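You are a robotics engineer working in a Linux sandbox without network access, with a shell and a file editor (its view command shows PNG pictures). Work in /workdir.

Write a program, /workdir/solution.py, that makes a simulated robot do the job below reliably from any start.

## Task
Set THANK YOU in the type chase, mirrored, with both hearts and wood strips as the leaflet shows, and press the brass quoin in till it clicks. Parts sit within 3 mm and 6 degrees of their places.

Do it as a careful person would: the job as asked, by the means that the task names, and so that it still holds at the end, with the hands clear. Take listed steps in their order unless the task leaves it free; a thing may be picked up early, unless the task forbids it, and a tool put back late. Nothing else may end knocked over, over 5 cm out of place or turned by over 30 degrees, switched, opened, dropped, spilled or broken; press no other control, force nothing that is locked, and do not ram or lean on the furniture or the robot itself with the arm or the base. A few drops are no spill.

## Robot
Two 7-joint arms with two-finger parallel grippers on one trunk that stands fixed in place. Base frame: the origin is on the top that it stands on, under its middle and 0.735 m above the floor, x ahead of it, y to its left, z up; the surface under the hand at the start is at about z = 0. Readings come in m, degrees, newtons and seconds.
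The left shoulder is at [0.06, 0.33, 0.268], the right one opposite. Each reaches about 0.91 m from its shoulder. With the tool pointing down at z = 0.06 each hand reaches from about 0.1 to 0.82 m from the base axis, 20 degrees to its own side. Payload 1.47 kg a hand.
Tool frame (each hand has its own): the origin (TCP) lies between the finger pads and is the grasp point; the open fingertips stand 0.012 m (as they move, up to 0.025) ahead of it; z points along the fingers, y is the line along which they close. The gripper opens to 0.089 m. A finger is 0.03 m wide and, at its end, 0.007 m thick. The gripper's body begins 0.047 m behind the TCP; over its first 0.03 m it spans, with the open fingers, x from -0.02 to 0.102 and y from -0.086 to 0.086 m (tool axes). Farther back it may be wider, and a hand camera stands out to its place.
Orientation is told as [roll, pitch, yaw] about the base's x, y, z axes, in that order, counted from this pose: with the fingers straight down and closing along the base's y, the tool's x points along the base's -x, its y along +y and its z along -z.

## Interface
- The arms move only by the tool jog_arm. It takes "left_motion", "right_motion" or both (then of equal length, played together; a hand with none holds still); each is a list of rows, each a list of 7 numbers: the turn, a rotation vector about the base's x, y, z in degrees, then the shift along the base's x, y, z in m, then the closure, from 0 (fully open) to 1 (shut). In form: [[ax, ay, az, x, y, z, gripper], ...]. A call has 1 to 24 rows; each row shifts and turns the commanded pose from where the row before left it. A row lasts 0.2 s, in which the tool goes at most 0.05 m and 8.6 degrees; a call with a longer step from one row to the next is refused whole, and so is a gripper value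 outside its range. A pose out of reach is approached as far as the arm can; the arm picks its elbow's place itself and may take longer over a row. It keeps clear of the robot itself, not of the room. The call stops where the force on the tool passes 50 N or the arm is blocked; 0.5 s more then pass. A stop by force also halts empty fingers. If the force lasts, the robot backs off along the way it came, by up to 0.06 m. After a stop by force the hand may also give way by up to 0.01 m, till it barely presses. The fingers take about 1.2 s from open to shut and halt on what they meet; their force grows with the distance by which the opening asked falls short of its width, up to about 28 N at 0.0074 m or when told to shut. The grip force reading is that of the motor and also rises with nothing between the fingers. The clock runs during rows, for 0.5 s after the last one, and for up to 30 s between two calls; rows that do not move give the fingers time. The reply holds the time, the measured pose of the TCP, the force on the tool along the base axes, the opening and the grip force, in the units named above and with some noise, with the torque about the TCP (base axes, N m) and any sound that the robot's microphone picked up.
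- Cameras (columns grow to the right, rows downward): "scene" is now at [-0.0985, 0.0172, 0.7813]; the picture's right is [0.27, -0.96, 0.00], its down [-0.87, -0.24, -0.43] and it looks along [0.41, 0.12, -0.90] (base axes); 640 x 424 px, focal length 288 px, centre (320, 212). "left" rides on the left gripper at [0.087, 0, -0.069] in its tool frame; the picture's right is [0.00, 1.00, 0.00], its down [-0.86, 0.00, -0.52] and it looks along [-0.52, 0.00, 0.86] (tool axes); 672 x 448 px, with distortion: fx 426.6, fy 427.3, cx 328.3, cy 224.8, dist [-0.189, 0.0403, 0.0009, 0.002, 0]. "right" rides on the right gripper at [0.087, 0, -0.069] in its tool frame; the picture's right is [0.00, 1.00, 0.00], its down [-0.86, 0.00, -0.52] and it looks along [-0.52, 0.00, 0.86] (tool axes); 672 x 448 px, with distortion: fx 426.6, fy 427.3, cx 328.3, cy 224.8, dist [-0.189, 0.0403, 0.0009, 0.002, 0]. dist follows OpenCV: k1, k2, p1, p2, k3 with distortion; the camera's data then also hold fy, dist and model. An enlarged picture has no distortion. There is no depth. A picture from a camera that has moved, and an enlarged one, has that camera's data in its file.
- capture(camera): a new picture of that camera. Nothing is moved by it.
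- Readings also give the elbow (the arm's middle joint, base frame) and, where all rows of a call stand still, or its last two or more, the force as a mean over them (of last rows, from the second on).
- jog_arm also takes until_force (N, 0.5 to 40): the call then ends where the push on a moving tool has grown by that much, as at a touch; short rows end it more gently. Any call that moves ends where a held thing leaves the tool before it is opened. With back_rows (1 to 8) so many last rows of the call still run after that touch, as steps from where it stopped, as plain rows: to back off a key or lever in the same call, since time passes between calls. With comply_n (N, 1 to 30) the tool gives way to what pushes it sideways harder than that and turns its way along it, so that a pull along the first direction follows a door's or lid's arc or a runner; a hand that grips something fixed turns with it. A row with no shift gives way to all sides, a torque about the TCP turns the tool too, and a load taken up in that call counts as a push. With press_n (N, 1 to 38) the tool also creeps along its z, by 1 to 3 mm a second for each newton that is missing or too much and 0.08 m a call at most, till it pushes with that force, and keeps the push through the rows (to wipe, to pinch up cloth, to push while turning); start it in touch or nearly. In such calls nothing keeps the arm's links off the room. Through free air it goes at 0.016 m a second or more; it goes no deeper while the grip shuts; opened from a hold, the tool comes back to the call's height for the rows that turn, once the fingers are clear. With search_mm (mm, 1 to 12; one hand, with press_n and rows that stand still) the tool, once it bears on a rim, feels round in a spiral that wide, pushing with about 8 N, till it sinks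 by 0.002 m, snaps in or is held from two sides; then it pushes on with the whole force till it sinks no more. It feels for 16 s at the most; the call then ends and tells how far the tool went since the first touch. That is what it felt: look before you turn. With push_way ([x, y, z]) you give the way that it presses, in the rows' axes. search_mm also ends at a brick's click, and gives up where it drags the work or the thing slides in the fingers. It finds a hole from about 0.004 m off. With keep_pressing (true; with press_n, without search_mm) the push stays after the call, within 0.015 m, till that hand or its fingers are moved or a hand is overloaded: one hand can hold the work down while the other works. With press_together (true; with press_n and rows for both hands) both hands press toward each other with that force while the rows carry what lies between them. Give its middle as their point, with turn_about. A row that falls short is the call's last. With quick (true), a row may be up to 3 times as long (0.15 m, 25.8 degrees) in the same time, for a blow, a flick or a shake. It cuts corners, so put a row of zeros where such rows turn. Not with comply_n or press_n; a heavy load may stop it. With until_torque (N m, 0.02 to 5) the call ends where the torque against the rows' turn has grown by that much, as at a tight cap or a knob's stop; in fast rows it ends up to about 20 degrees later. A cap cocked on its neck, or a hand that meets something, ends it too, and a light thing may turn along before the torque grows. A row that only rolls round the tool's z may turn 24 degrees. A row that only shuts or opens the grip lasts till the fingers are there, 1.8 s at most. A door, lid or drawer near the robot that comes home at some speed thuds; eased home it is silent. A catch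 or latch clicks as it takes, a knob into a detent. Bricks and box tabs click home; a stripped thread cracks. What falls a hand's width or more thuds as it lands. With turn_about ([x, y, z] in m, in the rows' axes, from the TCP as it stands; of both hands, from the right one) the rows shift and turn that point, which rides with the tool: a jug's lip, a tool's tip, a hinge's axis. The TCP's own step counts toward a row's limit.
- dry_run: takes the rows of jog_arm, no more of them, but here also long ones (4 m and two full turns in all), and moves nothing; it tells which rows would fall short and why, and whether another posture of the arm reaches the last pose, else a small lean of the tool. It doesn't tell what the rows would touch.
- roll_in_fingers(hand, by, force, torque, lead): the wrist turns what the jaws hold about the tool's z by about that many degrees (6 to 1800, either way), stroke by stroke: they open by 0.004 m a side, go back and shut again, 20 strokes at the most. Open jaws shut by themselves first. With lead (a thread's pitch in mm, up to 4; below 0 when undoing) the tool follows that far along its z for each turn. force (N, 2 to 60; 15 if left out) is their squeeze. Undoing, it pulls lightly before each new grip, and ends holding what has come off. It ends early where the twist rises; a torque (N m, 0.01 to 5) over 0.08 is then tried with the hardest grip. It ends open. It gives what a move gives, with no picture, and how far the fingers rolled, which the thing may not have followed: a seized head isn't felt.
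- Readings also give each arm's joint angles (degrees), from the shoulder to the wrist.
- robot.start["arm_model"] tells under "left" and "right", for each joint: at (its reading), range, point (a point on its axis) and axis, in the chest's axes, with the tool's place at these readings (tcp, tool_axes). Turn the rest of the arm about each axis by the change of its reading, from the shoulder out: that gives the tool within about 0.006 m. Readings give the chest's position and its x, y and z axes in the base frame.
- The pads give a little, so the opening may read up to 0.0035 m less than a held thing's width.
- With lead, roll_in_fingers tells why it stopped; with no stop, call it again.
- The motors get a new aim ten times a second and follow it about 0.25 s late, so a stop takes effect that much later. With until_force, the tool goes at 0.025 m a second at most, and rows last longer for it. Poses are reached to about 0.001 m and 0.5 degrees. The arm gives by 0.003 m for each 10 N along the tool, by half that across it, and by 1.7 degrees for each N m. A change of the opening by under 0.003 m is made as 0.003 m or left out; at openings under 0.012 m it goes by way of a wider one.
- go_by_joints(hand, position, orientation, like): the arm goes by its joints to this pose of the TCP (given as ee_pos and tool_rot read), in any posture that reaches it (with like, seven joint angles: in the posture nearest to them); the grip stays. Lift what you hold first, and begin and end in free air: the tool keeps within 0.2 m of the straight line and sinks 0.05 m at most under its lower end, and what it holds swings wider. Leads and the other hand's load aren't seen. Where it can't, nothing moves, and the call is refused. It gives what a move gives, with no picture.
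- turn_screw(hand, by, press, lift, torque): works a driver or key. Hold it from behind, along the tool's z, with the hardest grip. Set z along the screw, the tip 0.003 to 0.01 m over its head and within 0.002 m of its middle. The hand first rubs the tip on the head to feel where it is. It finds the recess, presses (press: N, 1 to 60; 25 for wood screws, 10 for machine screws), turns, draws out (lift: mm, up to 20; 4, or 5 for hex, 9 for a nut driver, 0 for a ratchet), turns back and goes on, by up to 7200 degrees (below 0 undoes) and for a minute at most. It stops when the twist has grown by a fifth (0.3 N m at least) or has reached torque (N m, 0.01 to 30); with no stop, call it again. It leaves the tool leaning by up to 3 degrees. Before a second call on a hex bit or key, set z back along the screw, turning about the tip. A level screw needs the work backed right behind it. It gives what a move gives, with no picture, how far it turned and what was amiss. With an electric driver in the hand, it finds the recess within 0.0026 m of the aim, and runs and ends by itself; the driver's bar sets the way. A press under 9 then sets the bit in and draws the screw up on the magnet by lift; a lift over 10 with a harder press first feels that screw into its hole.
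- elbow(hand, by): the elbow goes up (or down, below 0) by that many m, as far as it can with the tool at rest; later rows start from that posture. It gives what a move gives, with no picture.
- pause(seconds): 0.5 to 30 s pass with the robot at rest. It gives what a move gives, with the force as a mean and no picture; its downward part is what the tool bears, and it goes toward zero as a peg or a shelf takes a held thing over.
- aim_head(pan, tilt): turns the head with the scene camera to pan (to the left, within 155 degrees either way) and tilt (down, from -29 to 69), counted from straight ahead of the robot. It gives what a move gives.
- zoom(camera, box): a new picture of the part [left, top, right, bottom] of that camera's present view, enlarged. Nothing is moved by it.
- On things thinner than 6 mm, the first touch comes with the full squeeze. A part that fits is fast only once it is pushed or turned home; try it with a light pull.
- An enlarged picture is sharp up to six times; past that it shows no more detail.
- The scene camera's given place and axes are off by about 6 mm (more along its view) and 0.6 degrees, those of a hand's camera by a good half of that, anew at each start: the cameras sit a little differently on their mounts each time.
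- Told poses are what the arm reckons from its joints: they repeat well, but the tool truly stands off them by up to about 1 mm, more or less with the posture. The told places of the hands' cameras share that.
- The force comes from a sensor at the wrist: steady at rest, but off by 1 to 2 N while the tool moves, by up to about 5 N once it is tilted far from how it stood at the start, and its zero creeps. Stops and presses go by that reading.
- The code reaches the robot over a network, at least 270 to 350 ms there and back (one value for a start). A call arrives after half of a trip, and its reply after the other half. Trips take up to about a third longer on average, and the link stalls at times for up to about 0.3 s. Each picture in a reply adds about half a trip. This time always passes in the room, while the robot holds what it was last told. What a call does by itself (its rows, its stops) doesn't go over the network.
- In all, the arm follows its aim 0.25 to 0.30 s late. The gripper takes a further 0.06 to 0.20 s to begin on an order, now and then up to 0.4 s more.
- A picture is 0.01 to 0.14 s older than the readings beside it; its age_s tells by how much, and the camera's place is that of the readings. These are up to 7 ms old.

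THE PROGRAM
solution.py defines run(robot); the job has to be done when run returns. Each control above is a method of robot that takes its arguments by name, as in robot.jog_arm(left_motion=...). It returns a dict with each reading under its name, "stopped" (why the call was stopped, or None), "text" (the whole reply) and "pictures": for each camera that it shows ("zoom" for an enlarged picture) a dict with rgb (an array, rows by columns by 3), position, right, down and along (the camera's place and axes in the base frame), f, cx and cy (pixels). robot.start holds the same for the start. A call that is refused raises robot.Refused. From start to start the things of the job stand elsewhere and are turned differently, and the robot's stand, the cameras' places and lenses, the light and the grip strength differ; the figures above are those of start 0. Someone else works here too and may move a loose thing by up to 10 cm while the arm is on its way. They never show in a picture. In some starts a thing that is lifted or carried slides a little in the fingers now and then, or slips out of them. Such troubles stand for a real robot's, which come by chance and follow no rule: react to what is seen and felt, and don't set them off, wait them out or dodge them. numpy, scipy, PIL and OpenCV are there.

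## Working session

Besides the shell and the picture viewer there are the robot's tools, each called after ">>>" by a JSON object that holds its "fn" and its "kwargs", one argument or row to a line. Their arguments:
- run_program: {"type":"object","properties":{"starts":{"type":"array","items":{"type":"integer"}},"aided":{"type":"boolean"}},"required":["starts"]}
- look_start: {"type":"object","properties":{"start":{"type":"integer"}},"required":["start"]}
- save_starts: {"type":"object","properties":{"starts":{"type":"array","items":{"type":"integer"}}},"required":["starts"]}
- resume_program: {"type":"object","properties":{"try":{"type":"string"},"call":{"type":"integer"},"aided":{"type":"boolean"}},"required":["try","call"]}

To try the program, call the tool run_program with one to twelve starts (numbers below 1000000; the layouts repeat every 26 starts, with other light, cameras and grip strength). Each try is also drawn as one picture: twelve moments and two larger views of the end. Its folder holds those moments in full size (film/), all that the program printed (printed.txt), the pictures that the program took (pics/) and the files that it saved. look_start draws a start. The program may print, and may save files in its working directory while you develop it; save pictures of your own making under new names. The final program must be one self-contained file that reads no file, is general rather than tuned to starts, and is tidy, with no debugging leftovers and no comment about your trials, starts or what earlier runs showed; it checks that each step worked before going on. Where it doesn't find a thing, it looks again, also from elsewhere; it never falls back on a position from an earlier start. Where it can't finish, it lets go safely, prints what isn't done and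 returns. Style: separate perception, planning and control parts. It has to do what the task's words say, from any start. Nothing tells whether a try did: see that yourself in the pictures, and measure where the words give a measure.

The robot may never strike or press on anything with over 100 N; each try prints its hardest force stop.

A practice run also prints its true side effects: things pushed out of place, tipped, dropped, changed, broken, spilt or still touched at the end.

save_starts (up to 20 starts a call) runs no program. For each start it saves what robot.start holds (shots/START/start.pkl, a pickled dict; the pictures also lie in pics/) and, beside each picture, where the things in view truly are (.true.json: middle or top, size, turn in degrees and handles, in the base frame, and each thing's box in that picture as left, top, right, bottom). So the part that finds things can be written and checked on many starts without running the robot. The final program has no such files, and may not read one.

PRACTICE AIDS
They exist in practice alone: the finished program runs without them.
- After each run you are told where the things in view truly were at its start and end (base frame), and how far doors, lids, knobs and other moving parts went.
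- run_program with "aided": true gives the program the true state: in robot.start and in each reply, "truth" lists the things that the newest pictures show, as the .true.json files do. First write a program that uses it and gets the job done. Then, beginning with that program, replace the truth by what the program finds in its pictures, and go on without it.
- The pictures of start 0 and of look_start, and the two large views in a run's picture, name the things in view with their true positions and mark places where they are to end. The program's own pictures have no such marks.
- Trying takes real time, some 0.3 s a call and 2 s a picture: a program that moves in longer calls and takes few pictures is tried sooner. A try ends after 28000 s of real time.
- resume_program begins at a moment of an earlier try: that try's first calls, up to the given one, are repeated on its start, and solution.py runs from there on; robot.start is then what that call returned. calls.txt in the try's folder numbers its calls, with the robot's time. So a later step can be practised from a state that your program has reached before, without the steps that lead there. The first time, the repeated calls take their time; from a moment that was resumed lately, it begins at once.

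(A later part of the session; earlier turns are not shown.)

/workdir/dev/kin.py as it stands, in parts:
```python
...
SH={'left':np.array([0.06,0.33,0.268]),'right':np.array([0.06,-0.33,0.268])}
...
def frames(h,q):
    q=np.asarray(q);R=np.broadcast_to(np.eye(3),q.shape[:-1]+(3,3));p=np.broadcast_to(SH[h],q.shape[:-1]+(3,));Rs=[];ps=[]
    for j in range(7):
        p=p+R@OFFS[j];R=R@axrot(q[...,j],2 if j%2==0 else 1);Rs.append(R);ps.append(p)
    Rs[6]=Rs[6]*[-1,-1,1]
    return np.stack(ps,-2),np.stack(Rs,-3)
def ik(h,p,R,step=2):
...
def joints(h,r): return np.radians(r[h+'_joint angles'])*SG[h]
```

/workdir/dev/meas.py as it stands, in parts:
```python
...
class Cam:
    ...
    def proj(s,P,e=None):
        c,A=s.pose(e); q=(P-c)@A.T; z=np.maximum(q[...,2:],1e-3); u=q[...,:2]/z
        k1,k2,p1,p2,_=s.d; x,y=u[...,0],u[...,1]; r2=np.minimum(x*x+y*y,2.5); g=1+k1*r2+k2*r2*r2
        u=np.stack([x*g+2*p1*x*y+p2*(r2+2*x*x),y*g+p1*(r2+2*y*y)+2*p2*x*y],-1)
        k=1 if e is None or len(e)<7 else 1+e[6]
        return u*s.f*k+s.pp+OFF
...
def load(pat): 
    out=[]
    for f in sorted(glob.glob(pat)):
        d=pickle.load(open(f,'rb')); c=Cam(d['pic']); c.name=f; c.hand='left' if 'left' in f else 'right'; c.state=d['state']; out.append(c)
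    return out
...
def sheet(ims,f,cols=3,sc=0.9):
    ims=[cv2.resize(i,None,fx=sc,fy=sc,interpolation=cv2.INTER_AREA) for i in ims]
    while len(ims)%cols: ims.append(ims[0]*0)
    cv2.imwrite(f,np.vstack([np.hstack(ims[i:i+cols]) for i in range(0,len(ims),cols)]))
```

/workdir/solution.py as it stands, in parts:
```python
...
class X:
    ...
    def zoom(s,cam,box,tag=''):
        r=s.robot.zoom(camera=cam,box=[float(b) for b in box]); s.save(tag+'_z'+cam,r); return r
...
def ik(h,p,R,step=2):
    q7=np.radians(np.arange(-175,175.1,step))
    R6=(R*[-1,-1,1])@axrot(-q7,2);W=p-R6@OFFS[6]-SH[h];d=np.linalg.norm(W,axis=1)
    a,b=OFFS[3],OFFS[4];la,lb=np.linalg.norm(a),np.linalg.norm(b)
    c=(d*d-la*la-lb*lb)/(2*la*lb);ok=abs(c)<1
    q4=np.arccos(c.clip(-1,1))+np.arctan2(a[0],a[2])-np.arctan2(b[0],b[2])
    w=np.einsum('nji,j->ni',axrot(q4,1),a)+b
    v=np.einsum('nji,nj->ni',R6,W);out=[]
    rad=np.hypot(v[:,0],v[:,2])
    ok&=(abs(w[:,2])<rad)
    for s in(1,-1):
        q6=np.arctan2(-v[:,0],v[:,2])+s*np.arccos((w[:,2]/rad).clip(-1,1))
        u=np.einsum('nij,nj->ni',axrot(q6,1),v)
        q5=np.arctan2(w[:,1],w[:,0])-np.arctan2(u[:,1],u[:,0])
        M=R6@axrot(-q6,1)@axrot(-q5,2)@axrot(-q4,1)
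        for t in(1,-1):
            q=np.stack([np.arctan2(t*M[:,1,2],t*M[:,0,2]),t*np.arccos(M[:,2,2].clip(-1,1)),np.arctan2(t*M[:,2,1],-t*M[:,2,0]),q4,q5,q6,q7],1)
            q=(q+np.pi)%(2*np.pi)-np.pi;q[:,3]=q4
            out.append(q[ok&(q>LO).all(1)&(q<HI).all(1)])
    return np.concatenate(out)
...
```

View /workdir/pics/m.png

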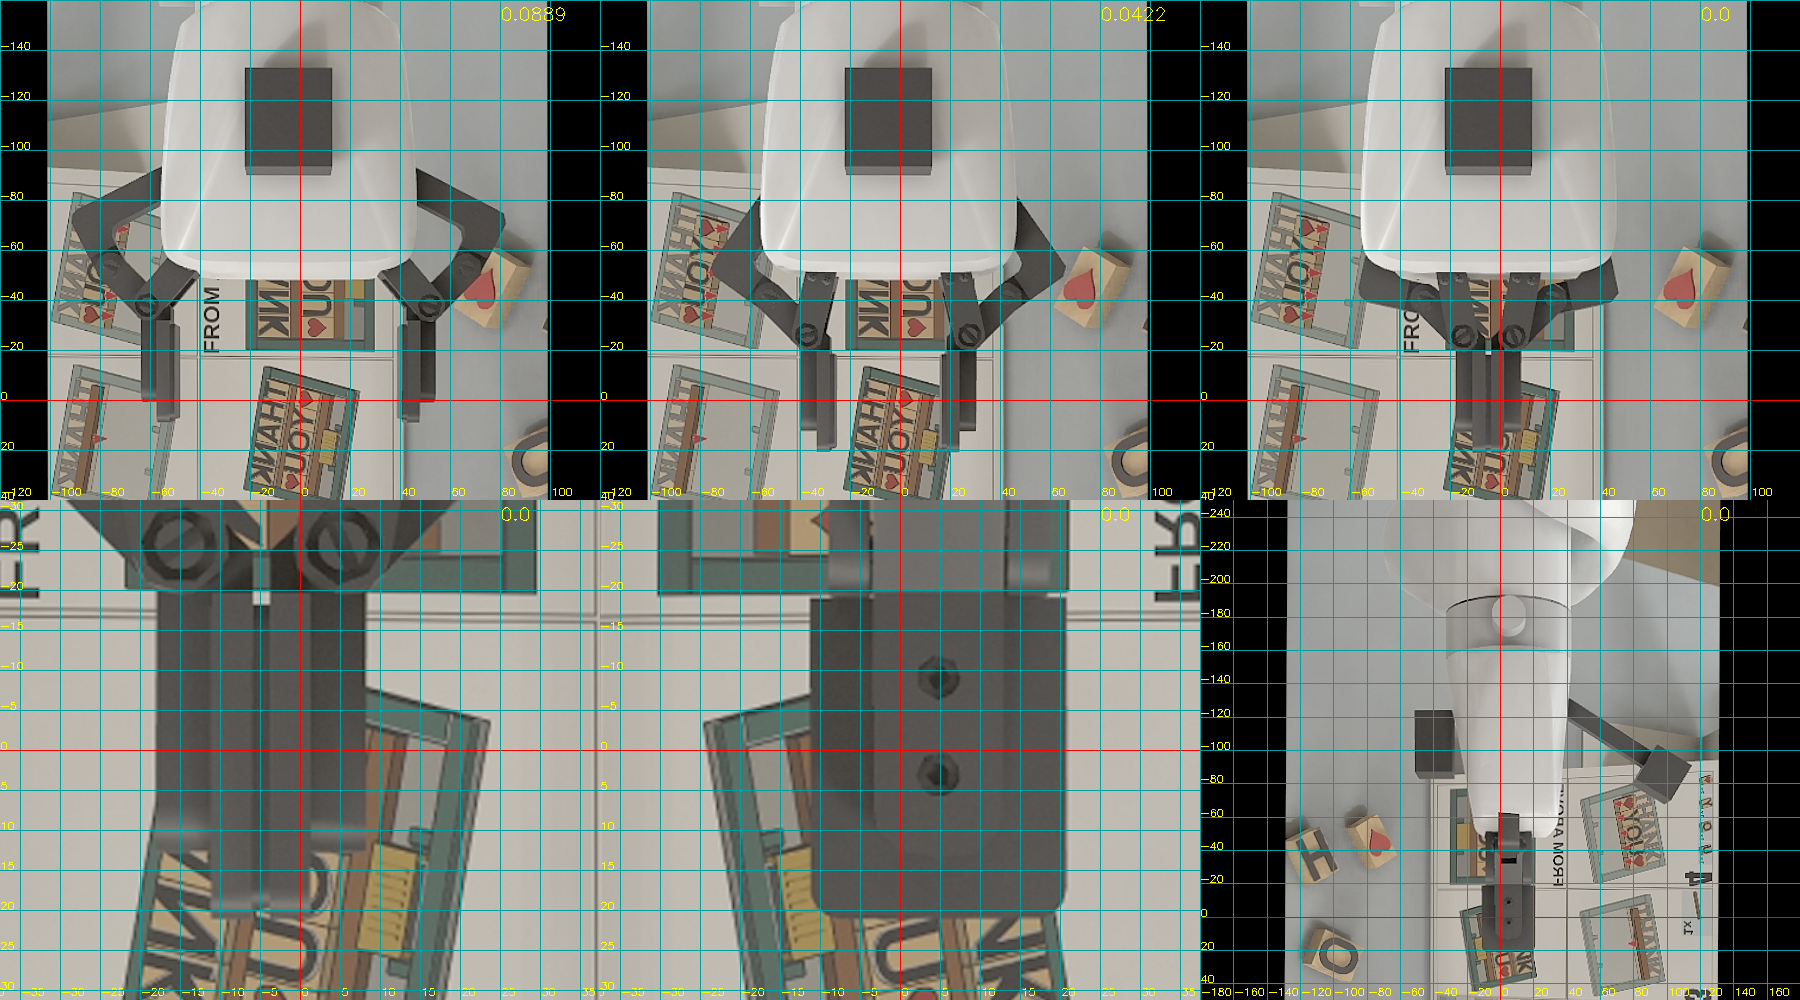

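View /workdir/pics/m2.png

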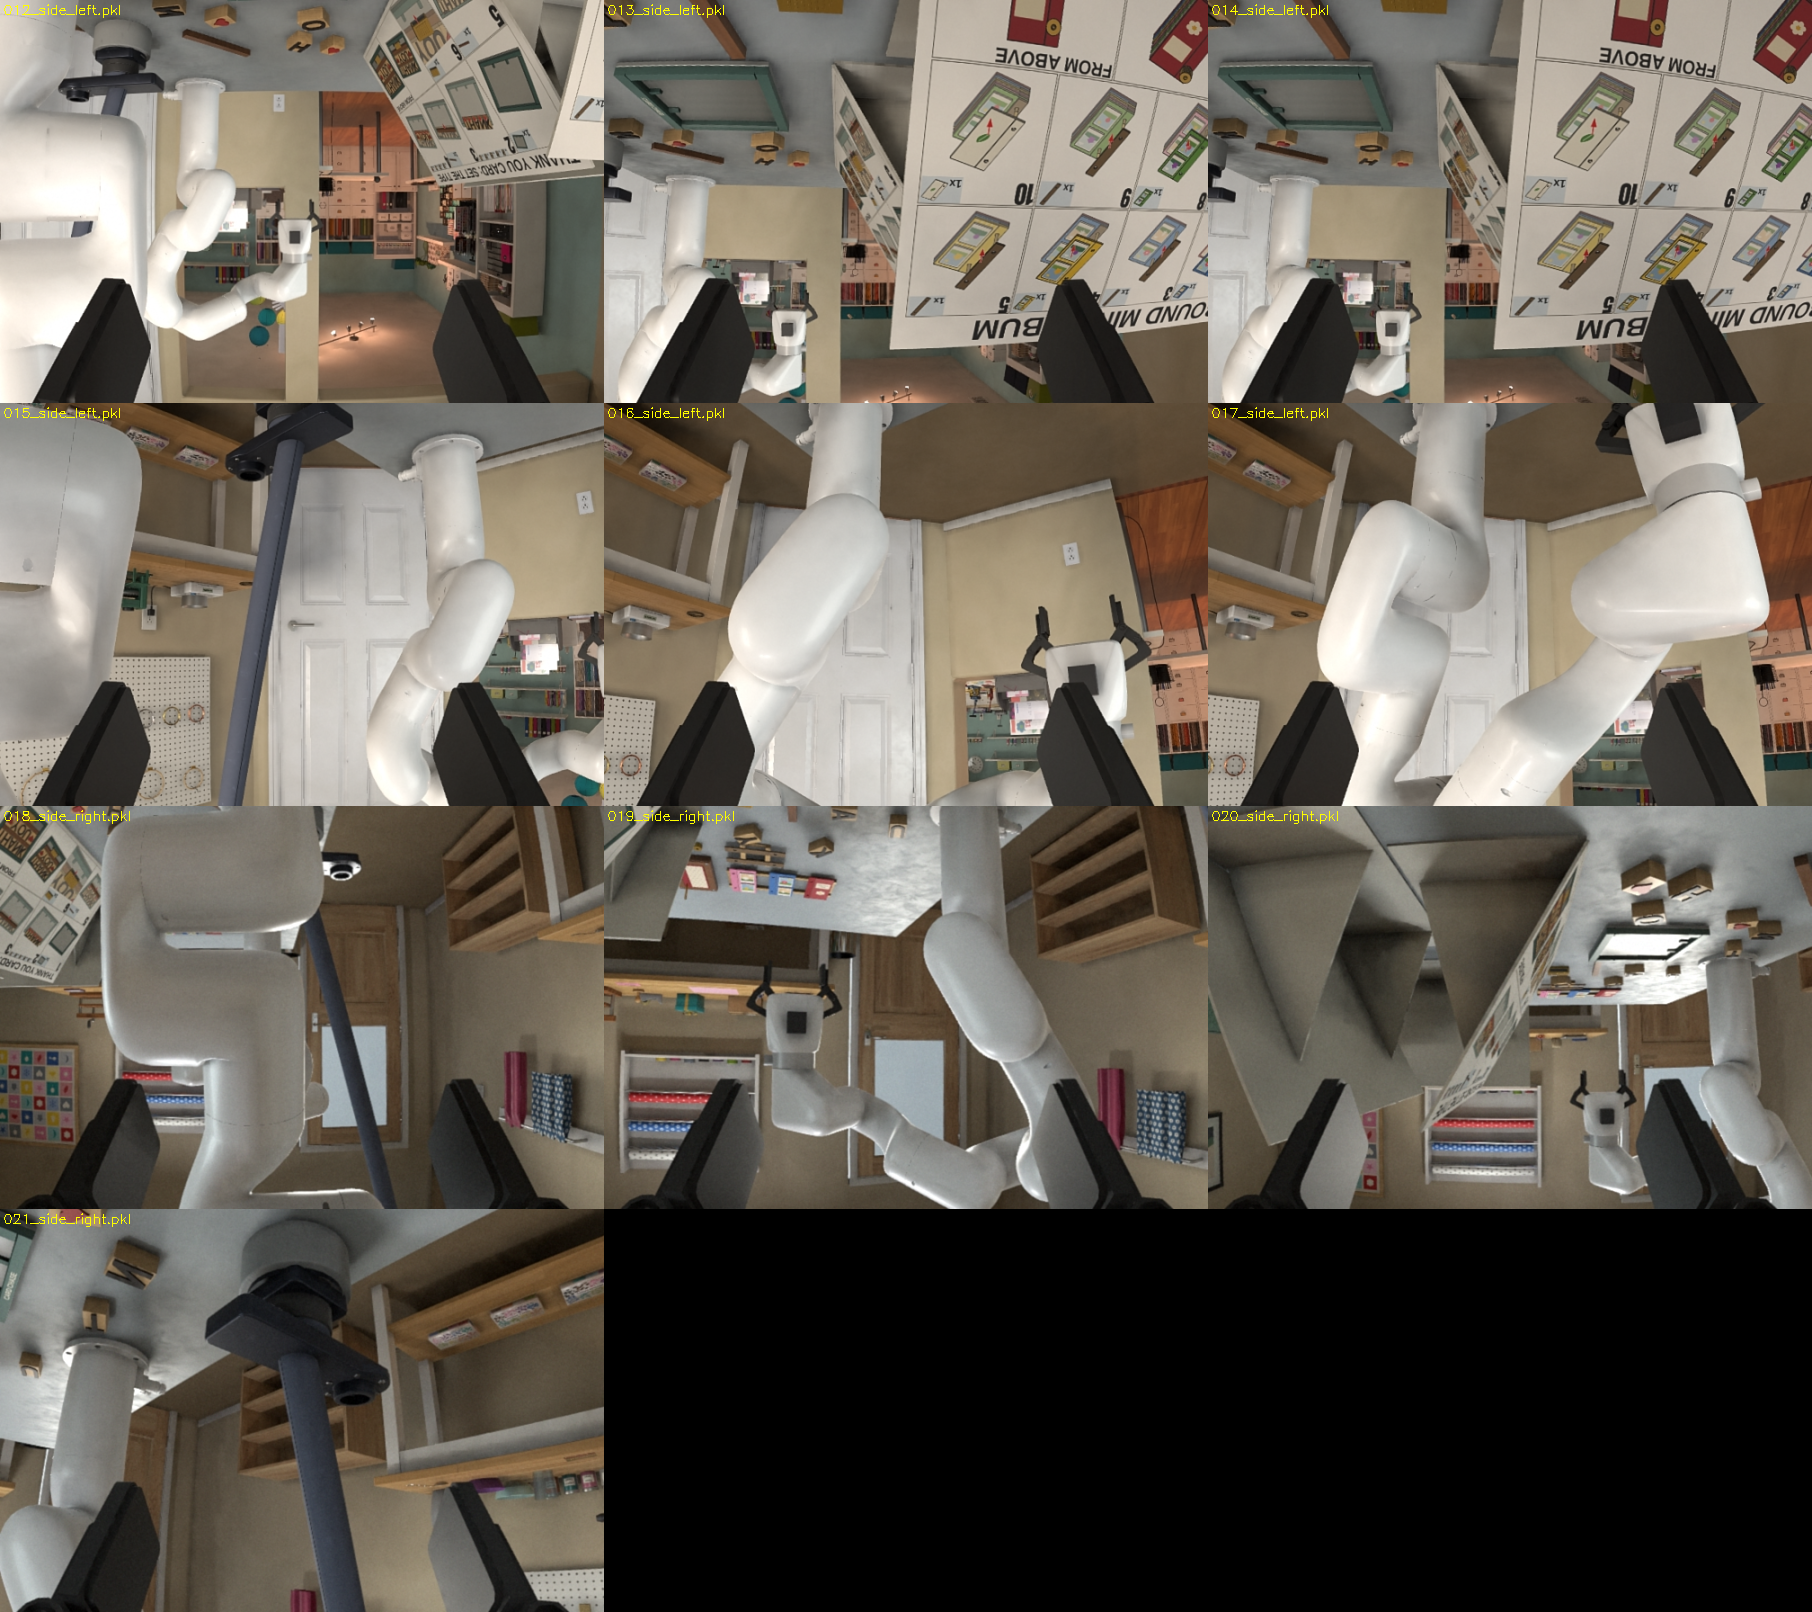

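```bash
cd /workdir
cd dev; cat > m6.py <<'E'
from meas import *; from kin import *; from xlib import rot
CAPS=[(-1,(0,0,-.22),(0,0,-.06),.047),
(0,(0,-.01,-.01),(0,.02,0),.05),
(1,(0,.08,0),(0,.08,.13),.047),(1,(0,.06,.135),(0,0,.135),.047),(1,(0,0,.135),(0,0,.2),.045),
(2,(0,0,.2),(.05,-.02,.29),.047),
(3,(0,0,0),(0,-.06,0),.045),(3,(0,-.07,0),(-.0775,-.07,.1),.042),(3,(-.0775,-.05,.11),(-.0775,0,.12),.042),(3,(-.0775,0,.12),(-.0775,0,.19),.04),
(4,(0,0,-.15),(0,.04,-.06),.037),(4,(0,.04,-.06),(0,.04,0),.037),
(5,(0,-.01,0),(-.076,0,0),.04),(5,(-.076,0,0),(-.076,0,.08),.04)]
FIX=[((0,0,0.0),(0,0,0.02),.055),((.05,0,.1),(-.1,0,.1),.025),((-.02,0,.1),(-.13,0,.75),.02)]
def draw(c,im,a,b,r,col):
    m=np.zeros(im.shape[:2],np.uint8)
    for t in np.linspace(0,1,8):
        P=a+(b-a)*t; v=P-c.c; d=np.linalg.norm(v)
        if v@c.A[2]<0.45*d or d<.12: continue
        e1=np.cross(v,[.1,.2,1]);e1/=np.linalg.norm(e1);e2=np.cross(v/d,e1);an=np.linspace(0,6.283,24)[:,None]
        cv2.fillPoly(m,[c.proj(P+r*(np.cos(an)*e1+np.sin(an)*e2)).astype(np.int32)],255)
    cv2.drawContours(im,cv2.findContours(m,cv2.RETR_EXTERNAL,cv2.CHAIN_APPROX_NONE)[0],-1,col,1)
cols=[(0,0,255),(0,200,0),(255,0,0),(0,200,255),(255,0,255),(255,200,0),(0,0,0)]
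if __name__=='__main__':
  ims=[]
  for c in sum([load(f'../runs/007_start0/{k}*') for k in('000','011','015','016','017','018','019','021','012')],[]):
    im=c.rgb[...,::-1].copy()
    for h in('left','right'):
        p,R=frames(h,joints(h,c.state))
        for j,a,b,r in CAPS:
            o,M=(SH[h],np.eye(3)) if j<0 else (p[j],R[j])
            draw(c,im,o+M@a,o+M@b,r,cols[j])
    for a,b,r in FIX: draw(c,im,np.array(a),np.array(b),r,(0,255,255))
    ims.append(cv2.resize(im,(672,448)))
  sheet(ims,'../pics/m.png',3,.95)
E
python3 m6.py
```

```text
(no output)
```

View /workdir/pics/m.png

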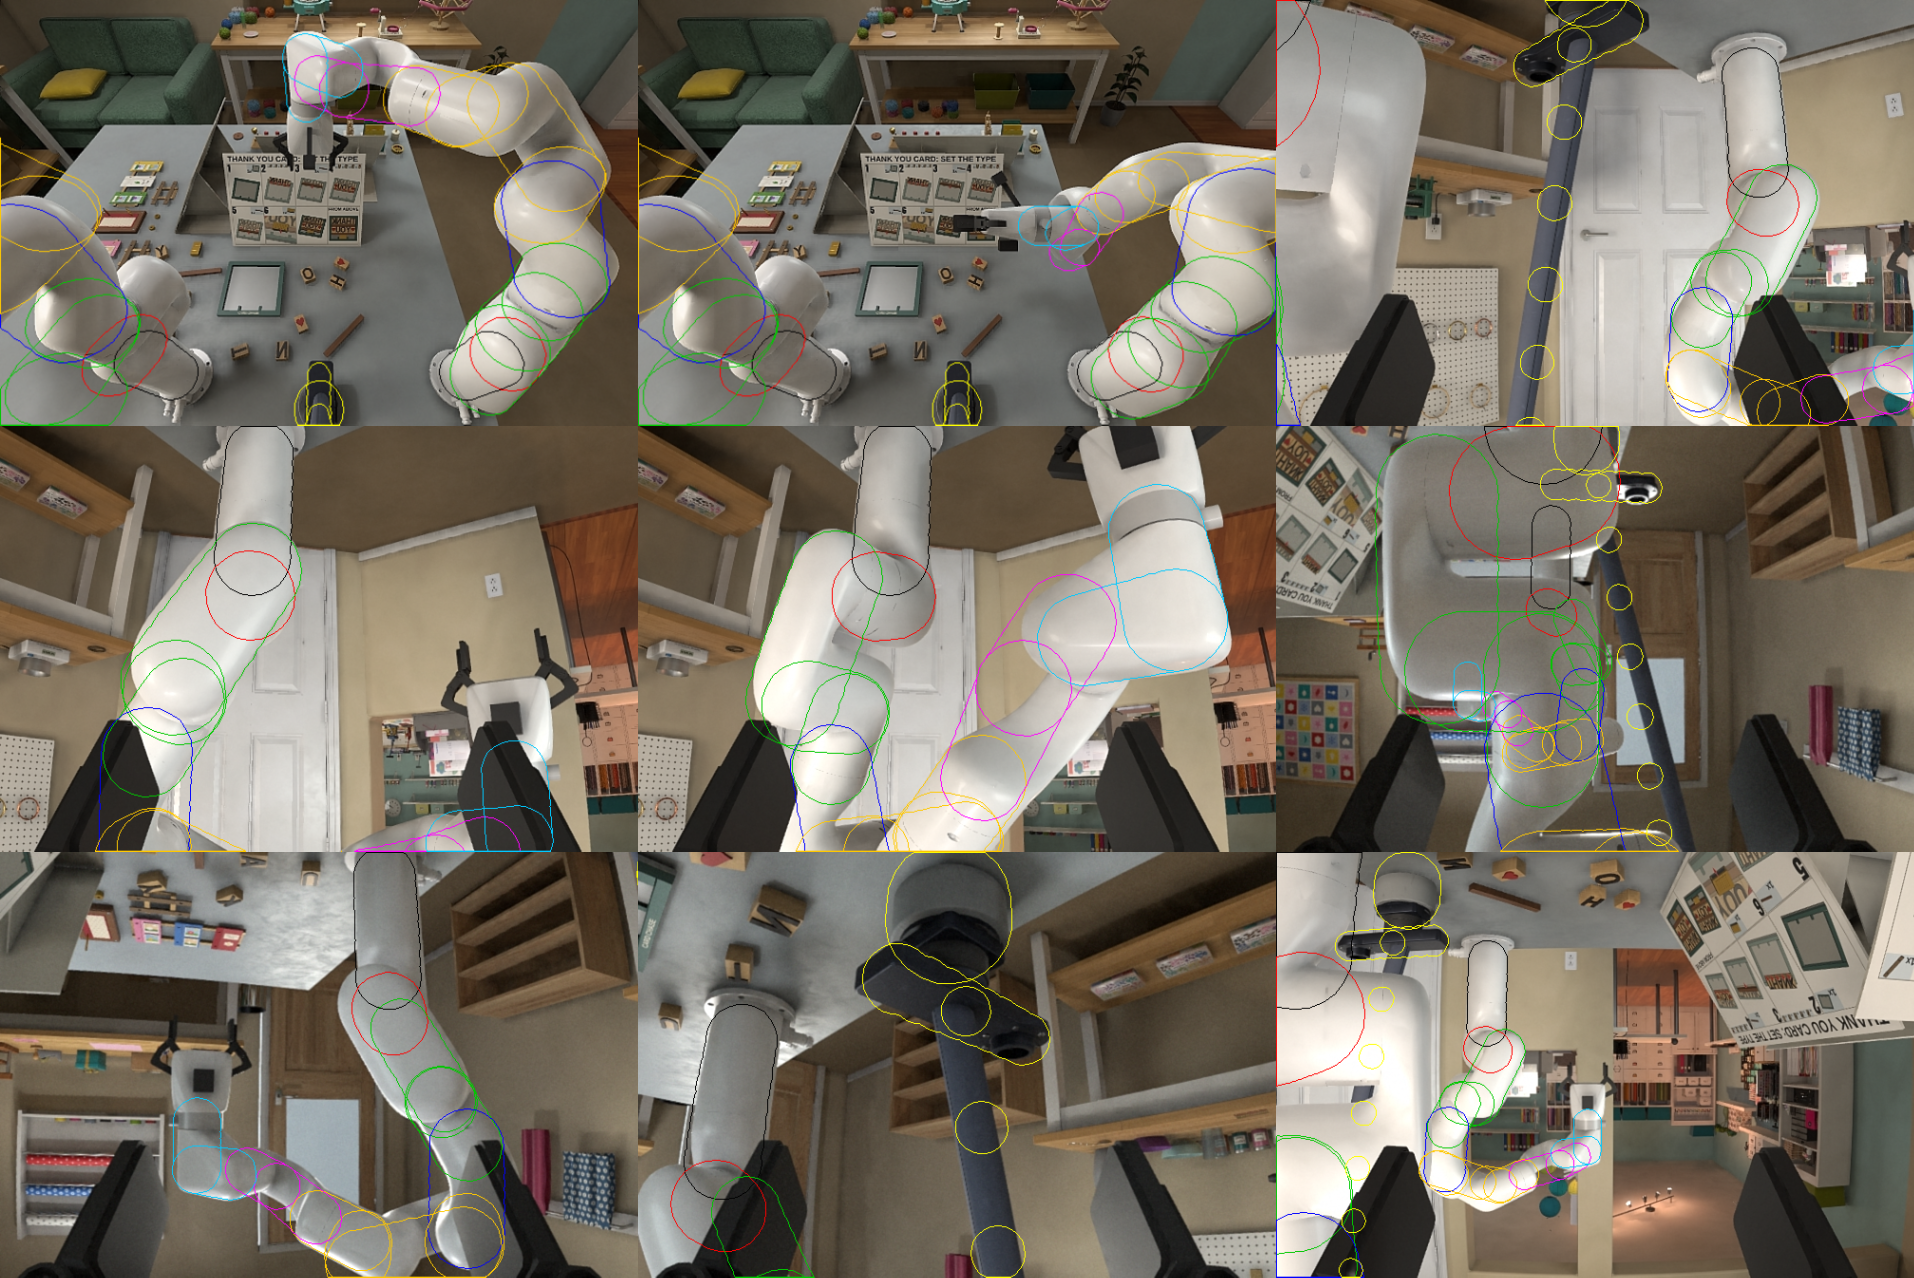

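```bash
cd /workdir/dev; python3 - <<'E'
s=open('m6.py').read()
a=s.index('CAPS=');b=s.index('def draw')
s=s[:a]+'''CAPS=[(-1,(0,0,-.22),(0,0,-.06),.047),
(0,(0,-.015,0),(0,.02,0),.05),
(1,(0,.08,0),(0,.08,.13),.045),(1,(0,.06,.135),(0,0,.135),.045),(1,(0,0,.135),(0,0,.2),.043),
(2,(0,0,.2),(.0525,.02,.293),.044),
(3,(0,.02,0),(0,-.07,0),.044),(3,(0,-.07,0),(-.0775,-.055,.075),.04),(3,(-.0775,-.05,.08),(-.0775,0,.1),.04),(3,(-.0775,0,.1),(-.0775,0,.18),.04),
(4,(0,0,-.16),(0,-.05,-.07),.034),(4,(0,-.05,-.07),(0,-.05,0),.034),
(5,(0,-.02,0),(0,.02,0),.037),(5,(0,.02,0),(-.076,0,0),.037),(5,(-.076,0,0),(-.076,0,.08),.04)]
FIX=[((0,0,0.0),(0,0,0.02),.05),((.045,0,.1),(-.1,0,.1),.025),((-.01,0,.1),(-.14,0,.75),.02)]
'''+s[b:]
s=s.replace("draw(c,im,o+M@a,o+M@b,r,cols[j])","m=np.array([1,-1 if h=='left' else 1,1]);draw(c,im,o+M@(m*a),o+M@(m*b),r,cols[j])")
s=s.replace("('000','011','015','016','017','018','019','021','012')","('000','011','001','017','019','012')")
open('m6.py','w').write(s)
E
python3 m6.py
```

```text
(no output)
```

View /workdir/pics/m.png

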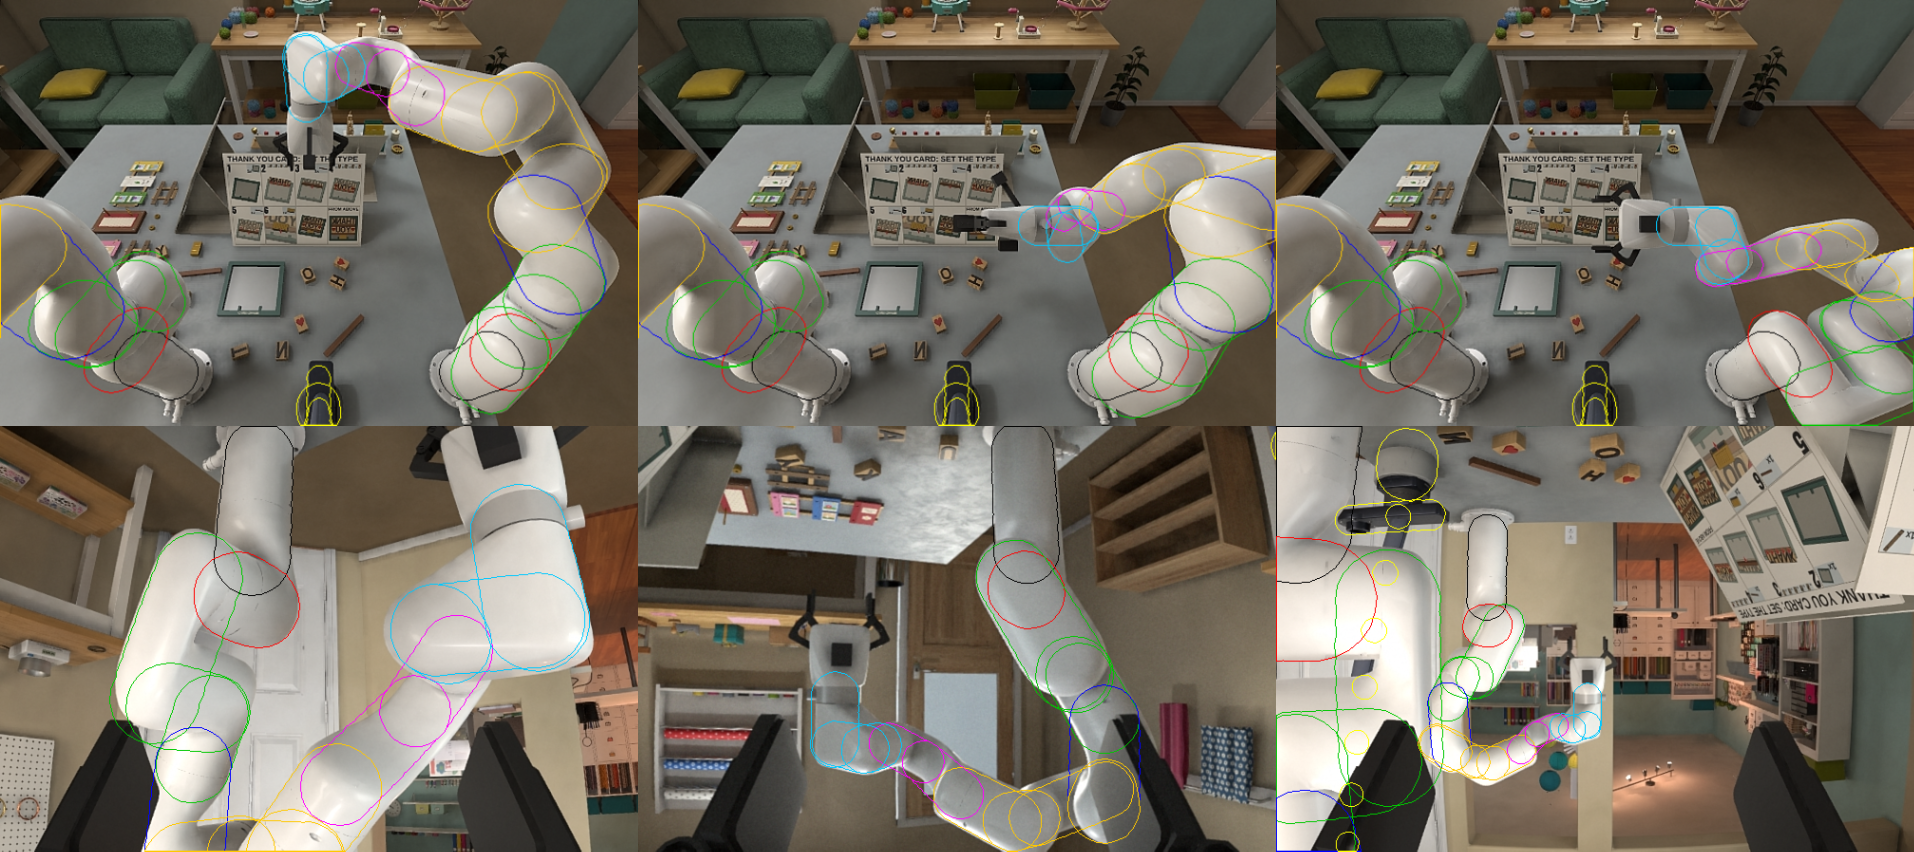

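```bash
cd /workdir; mkdir -p src
cat > src/00_head.py <<'E'
"""Set THANK YOU in the type chase and lock it with the quoin.

The program has four parts:
  models      shapes of the parts and the leaflet's layout
  perception  finds things in pictures by fitting those shapes
  planning    kinematics, clearances, paths and grasps
  control     arm motions and the steps of the job

Lengths are in metres, angles in radians and poses are 4 x 4 matrices.
"""
import heapq
import itertools
from dataclasses import dataclass

import cv2
import numpy as np
from scipy.spatial import ConvexHull
from scipy.spatial.transform import Rotation

MM = 0.001
DEG = np.pi / 180
HANDS = ("left", "right")


class Setback(Exception):
    """A step did not work; it may be tried again."""


class Failure(Exception):
    """The job cannot go on."""


def pose_of(xyz=(0, 0, 0), yaw=0.0, pitch=0.0, roll=0.0):
    pose = np.eye(4)
    pose[:3, :3] = Rotation.from_euler("xyz", [roll, pitch, yaw]).as_matrix()
    pose[:3, 3] = xyz
    return pose


def nudge(vector):
    """The pose for a shift (first three numbers) and a rotation vector."""
    pose = np.eye(4)
    pose[:3, :3] = Rotation.from_rotvec(vector[3:]).as_matrix()
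    pose[:3, 3] = vector[:3]
    return pose


def as_vector(pose):
    return np.r_[pose[:3, 3], Rotation.from_matrix(pose[:3, :3]).as_rotvec()]


def inverse(pose):
    return np.linalg.inv(pose)


def shifted(pose, x=0.0, y=0.0, z=0.0):
    """The pose moved along the axes of the frame that it is given in."""
    return pose_of((x, y, z)) @ pose


def apply(pose, points):
    return np.asarray(points) @ pose[:3, :3].T + pose[:3, 3]


def yaw_of(pose):
    return np.arctan2(pose[1, 0], pose[0, 0])


def tilt_of(pose):
    return np.arccos(np.clip(pose[2, 2], -1, 1))


def apart(a, b):
    """Horizontal distance between two poses."""
    return np.linalg.norm(a[:2, 3] - b[:2, 3])


def unit(vectors):
    return vectors / (np.linalg.norm(vectors, axis=-1, keepdims=True) + 1e-12)


E
cat > src/30_kin.py <<'E'
# =============================================================================
# Planning: kinematics and clearances
# =============================================================================

SHOULDER = {"left": np.array([0.06, 0.33, 0.268]), "right": np.array([0.06, -0.33, 0.268])}
MIRROR = {"left": np.array([-1, 1, -1, 1, -1, 1, -1.0]), "right": np.ones(7)}
JOINT_LOW = np.radians([-175, -116, -175, -3, -175, -95, -175])
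JOINT_HIGH = np.radians([175, 118, 175, 181, 175, 178, 175])
LINK_OFFSETS = np.array([[0, 0, 0], [0, 0, 0], [0, 0, 0], [0.0525, 0, 0.293],
                         [-0.0775, 0, 0.3425], [0, 0, 0], [-0.076, 0, 0.247]])
FLANGE_TO_TOOL = np.array([-1, -1, 1.0])
TOOL_DOWN = np.diag([-1.0, 1, -1, 1])

# Capsules (link, from, to, radius) of the right arm; link -1 is its fixed column.
LINK_CAPSULES = [
    (-1, (0, 0, -0.25), (0, 0, -0.05), 0.047),
    (-1, (-0.075, 0, -0.24), (-0.06, 0, -0.24), 0.022),
    (0, (0, -0.015, 0), (0, 0.02, 0), 0.05),
    (1, (0, 0.08, 0), (0, 0.08, 0.13), 0.046),
    (1, (0, 0.04, 0.135), (0, 0, 0.135), 0.046),
    (1, (0, 0, 0.17), (0, 0, 0.2), 0.044),
    (2, (0.015, 0.005, 0.23), (0.0525, 0.02, 0.293), 0.046),
    (3, (0, -0.02, 0), (0, -0.08, 0), 0.045),
    (3, (-0.025, -0.075, 0.025), (-0.0775, -0.055, 0.075), 0.042),
    (3, (-0.0775, -0.02, 0.09), (-0.0775, 0, 0.18), 0.04),
    (4, (0, -0.015, -0.13), (0, -0.05, -0.07), 0.035),
    (4, (0, -0.05, -0.035), (0, -0.05, 0), 0.035),
    (5, (0, -0.015, 0), (0, 0.02, 0), 0.037),
    (5, (-0.04, 0.005, 0.005), (-0.04, 0.005, 0.03), 0.04),
    (5, (-0.076, 0, 0), (-0.076, 0, 0.08), 0.04),
]
HEAD_POST_CAPSULES = [
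    ((0, 0, 0), (0, 0, 0.025), 0.052),
    ((0.045, 0, 0.1), (-0.1, 0, 0.1), 0.028),
    ((-0.012, 0, 0.12), (-0.13, 0, 0.7), 0.022),
    ((-0.14, 0, 0.76), (-0.13, 0, 0.8), 0.07),
]


def capsule_spheres(start, end, radius):
    count = int(np.ceil(np.linalg.norm(np.subtract(end, start)) / (0.8 * radius))) + 1
    return np.c_[np.linspace(start, end, count), np.full(count, radius)]


LINK_SPHERES = np.vstack([capsule_spheres(*c[1:]) for c in LINK_CAPSULES])
LINK_OF_SPHERE = np.concatenate([[c[0]] * len(capsule_spheres(*c[1:])) for c in LINK_CAPSULES])
HEAD_POST = np.vstack([capsule_spheres(*c) for c in HEAD_POST_CAPSULES])


def hand_spheres(opening):
    """Spheres around the gripper and its camera, in the tool frame."""
    tip = fingertip(opening)
    knuckle = (0.041 + 0.42 * opening, -0.049 - 0.4 * max(opening - 0.045, 0))
    spheres = [(0.094, 0, -0.083, 0.023), (0.06, 0, -0.11, 0.012),
               (-0.045, 0, -0.097, 0.022), (-0.045, 0, -0.113, 0.022)]
    for side in (1, -1):
        spheres += [(0, side * 0.02, z, 0.036) for z in (-0.085, -0.11, -0.135)]
        spheres += [(x, side * 0.035, -0.065, 0.018) for x in (-0.011, 0.011)]
        spheres += [(0, side * knuckle[0], knuckle[1], 0.012), (0, side * 0.04, -0.18, 0.014),
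                    (0, side * (opening / 2 + 0.009), tip - 0.046, 0.015)]
        spheres += [(x, side * (opening / 2 + 0.005), tip - z, 0.009)
                    for x in (-0.008, 0.008) for z in (0.008, 0.026)]
    return np.array(spheres)


def turns(angles, axis):
    """Rotation matrices about y (axis 1) or z (axis 2) for an array of angles."""
    c, s = np.cos(angles), np.sin(angles)
    one, nil = np.ones_like(c), np.zeros_like(c)
    entries = [c, -s, nil, s, c, nil, nil, nil, one] if axis == 2 else [c, nil, s, nil, one, nil, -s, nil, c]
    return np.stack(entries, -1).reshape(np.shape(angles) + (3, 3))


def link_frames(hand, postures):
    """Origins and axes of the column, the six links and the tool for N postures."""
    axes = [np.broadcast_to(np.eye(3), (len(postures), 3, 3))]
    origins = [np.broadcast_to(SHOULDER[hand], (len(postures), 3))]
    for joint in range(7):
        origins.append(origins[-1] + axes[-1] @ LINK_OFFSETS[joint])
        axes.append(axes[-1] @ turns(postures[:, joint], 1 if joint % 2 else 2))
    axes[-1] = axes[-1] * FLANGE_TO_TOOL
    return np.stack(origins, 1), np.stack(axes, 1)


def tool_pose(hand, posture):
    origins, axes = link_frames(hand, posture[None])
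    pose = np.eye(4)
    pose[:3, :3], pose[:3, 3] = axes[0, -1], origins[0, -1]
    return pose


def all_postures(hand, pose):
    """Postures that reach a tool pose, one family for each angle of the last joint."""
    q7 = np.radians(np.arange(-174, 174.1, 2))
    wrist_axes = (pose[:3, :3] * FLANGE_TO_TOOL) @ turns(-q7, 2)
    wrist = pose[:3, 3] - wrist_axes @ LINK_OFFSETS[6] - SHOULDER[hand]
    upper, fore = LINK_OFFSETS[3], LINK_OFFSETS[4]
    cosine = ((wrist ** 2).sum(1) - upper @ upper - fore @ fore) / (
        2 * np.linalg.norm(upper) * np.linalg.norm(fore))
    q4 = np.arccos(cosine.clip(-1, 1)) + np.arctan2(upper[0], upper[2]) - np.arctan2(fore[0], fore[2])
    in_fore = np.einsum("nji,j->ni", turns(q4, 1), upper) + fore
    in_wrist = np.einsum("nji,nj->ni", wrist_axes, wrist)
    radius = np.hypot(in_wrist[:, 0], in_wrist[:, 2]) + 1e-9
    solvable = (abs(cosine) < 1) & (abs(in_fore[:, 2]) < radius)
    found = []
    for wrist_way, shoulder_way in itertools.product((1, -1), repeat=2):
        q6 = (np.arctan2(-in_wrist[:, 0], in_wrist[:, 2])
              + wrist_way * np.arccos((in_fore[:, 2] / radius).clip(-1, 1)))
        bent = np.einsum("nij,nj->ni", turns(q6, 1), in_wrist)
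        q5 = np.arctan2(in_fore[:, 1], in_fore[:, 0]) - np.arctan2(bent[:, 1], bent[:, 0])
        m = shoulder_way * wrist_axes @ turns(-q6, 1) @ turns(-q5, 2) @ turns(-q4, 1)
        q = np.stack([np.arctan2(m[:, 1, 2], m[:, 0, 2]),
                      shoulder_way * np.arccos((shoulder_way * m[:, 2, 2]).clip(-1, 1)),
                      np.arctan2(m[:, 2, 1], -m[:, 2, 0]), q4, q5, q6, q7], 1)
        q = (q + np.pi) % (2 * np.pi) - np.pi
        q[:, 3] = q4
        found.append(q[solvable & (q > JOINT_LOW + DEG).all(1) & (q < JOINT_HIGH - DEG).all(1)])
    return np.concatenate(found)


def upright_posture(hand, bearing, reach, height, last_joint):
    """The posture with the tool straight down and the elbow in the plane of the arm."""
    upper, fore, tool = LINK_OFFSETS[3], LINK_OFFSETS[4], LINK_OFFSETS[6]
    out, up = reach + tool[0], height + tool[2] - SHOULDER[hand][2]
    a, b, c = np.linalg.norm(upper), np.linalg.norm(fore), np.hypot(out, up)
    upper_bend, fore_bend = np.arctan2(upper[0], upper[2]), np.arctan2(fore[0], fore[2])
    q4 = np.arccos((c * c - a * a - b * b) / (2 * a * b)) + upper_bend - fore_bend
    q2 = np.arctan2(out, up) - np.arccos((a * a + c * c - b * b) / (2 * a * c)) - upper_bend
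    return np.array([bearing, q2, 0, q4, 0, np.pi - q2 - q4, last_joint])


def arm_spheres(hand, postures, in_tool):
    """Centres (N x M x 3), radii and link numbers of an arm's spheres; the hand is link 6."""
    local = np.vstack([LINK_SPHERES * [1, MIRROR[hand][0], 1, 1], in_tool])
    links = np.r_[LINK_OF_SPHERE, np.full(len(in_tool), 6)]
    origins, axes = link_frames(hand, postures)
    centres = origins[:, links + 1] + np.einsum("nmij,mj->nmi", axes[:, links + 1], local[:, :3])
    return centres, local[:, 3], links


def sphere_gaps(centres, radii, other_centres, other_radii):
    """The smallest gap between two sets of spheres, for each posture."""
    squared = ((centres ** 2).sum(-1)[..., None] + (other_centres ** 2).sum(-1)[..., None, :]
               - 2 * centres @ np.swapaxes(other_centres, -1, -2))
    return (np.sqrt(squared.clip(0)) - radii[:, None] - other_radii).min((-1, -2))


E
cat > build.py <<'E'
import sys,glob
src=''.join(open(f).read() for f in sorted(glob.glob('/workdir/src/*.py')))
src=src.rstrip()+'\n'
open('/workdir/dev/sol.py','w').write(src)
for f in sys.argv[1:]: src+='\n\n'+open(f).read()
open('/workdir/solution.py','w').write(src)
compile(src,'solution.py','exec')
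print(src.count('\n'),'lines')
E
cat > src/10_models.py <<'E'
def fingertip(opening):
    """How far the fingertips stand ahead of the TCP; they move on an arc."""
    return np.sqrt(0.0549 ** 2 - (opening / 2 - 0.009) ** 2) - 0.030


E
cat > dev/e4.py <<'E'
import pickle,re,time
def rpy(T): return [float(a) for a in Rotation.from_matrix((T@TOOL_DOWN)[:3,:3]).as_euler('xyz',degrees=True)]
class D:
    def __init__(s,robot): s.robot=robot; s.r=robot.start; s.n=0
    def q(s,h): return np.radians(s.r[h+'_joint angles'])*MIRROR[h]
    def go(s,h,q):
        q0=s.q(h); n=int(np.ceil(max(abs(q-q0)[0]/np.radians(85),abs(q-q0).max()/np.radians(150))))
        for k in range(1,n+1):
            qq=q0+(q-q0)*k/n; T=tool_pose(h,qq)
            s.r=s.robot.go_by_joints(hand=h,position=T[:3,3].tolist(),orientation=rpy(T),like=(np.degrees(qq)*MIRROR[h]).tolist())
            if abs(s.q(h)-qq).max()>np.radians(8) or s.r['stopped']: print('posture differs',np.degrees(qq).round(),np.degrees(s.q(h)).round(),s.r['stopped'])
    def save(s,tag,r):
        d={k:v for k,v in r.items() if k!='pictures'}; d['state']={k:v for k,v in s.r.items() if k not in('pictures','text')}
        d['pic']=list(r['pictures'].values())[0]; pickle.dump(d,open(f'{s.n:03d}_{tag}.pkl','wb')); s.n+=1; return d['pic']
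    def park(s):
        rows={}
        for h in HANDS: rows[h+'_motion']=[[0,0,0,0,0,max(0,0.35-s.r[h+'_ee_pos'][2])/4,0]]*4
        s.r=s.robot.jog_arm(**rows)
        for h in sorted(HANDS,key=lambda h:-abs(s.r[h+'_ee_pos'][1])):
            m=MIRROR[h][0]; q=s.q(h)
            s.go(h,upright_posture(h,-m*165*DEG,0.36,0.35,q[6]*0.3))
E
cat > dev/e4a.py <<'E'
def run(robot):
    d=D(robot); d.park()
    d.r=robot.aim_head(pan=0,tilt=62)
    c=d.save('scene',robot.capture(camera='scene'))
    A=np.array([c['right'],c['down'],c['along']])
    for x in(0.08,0.40):
        for y in(0.48,0,-0.48):
            v=A@(np.array([x,y,0])-c['position']); u=v[:2]/v[2]*c['f']+[320,212]; w=0.31/v[2]*c['f']
            u=np.clip(u,[w,w/1.51],[640-w,424-w/1.51])
            d.save('tile',robot.zoom(camera='scene',box=[float(a) for a in(u[0]-w,u[1]-w/1.51,u[0]+w,u[1]+w/1.51)]))
    d.save('wide',robot.zoom(camera='scene',box=[120,0,520,265]))
E
python3 build.py dev/e4.py dev/e4a.py
```

```text
267 lines
```

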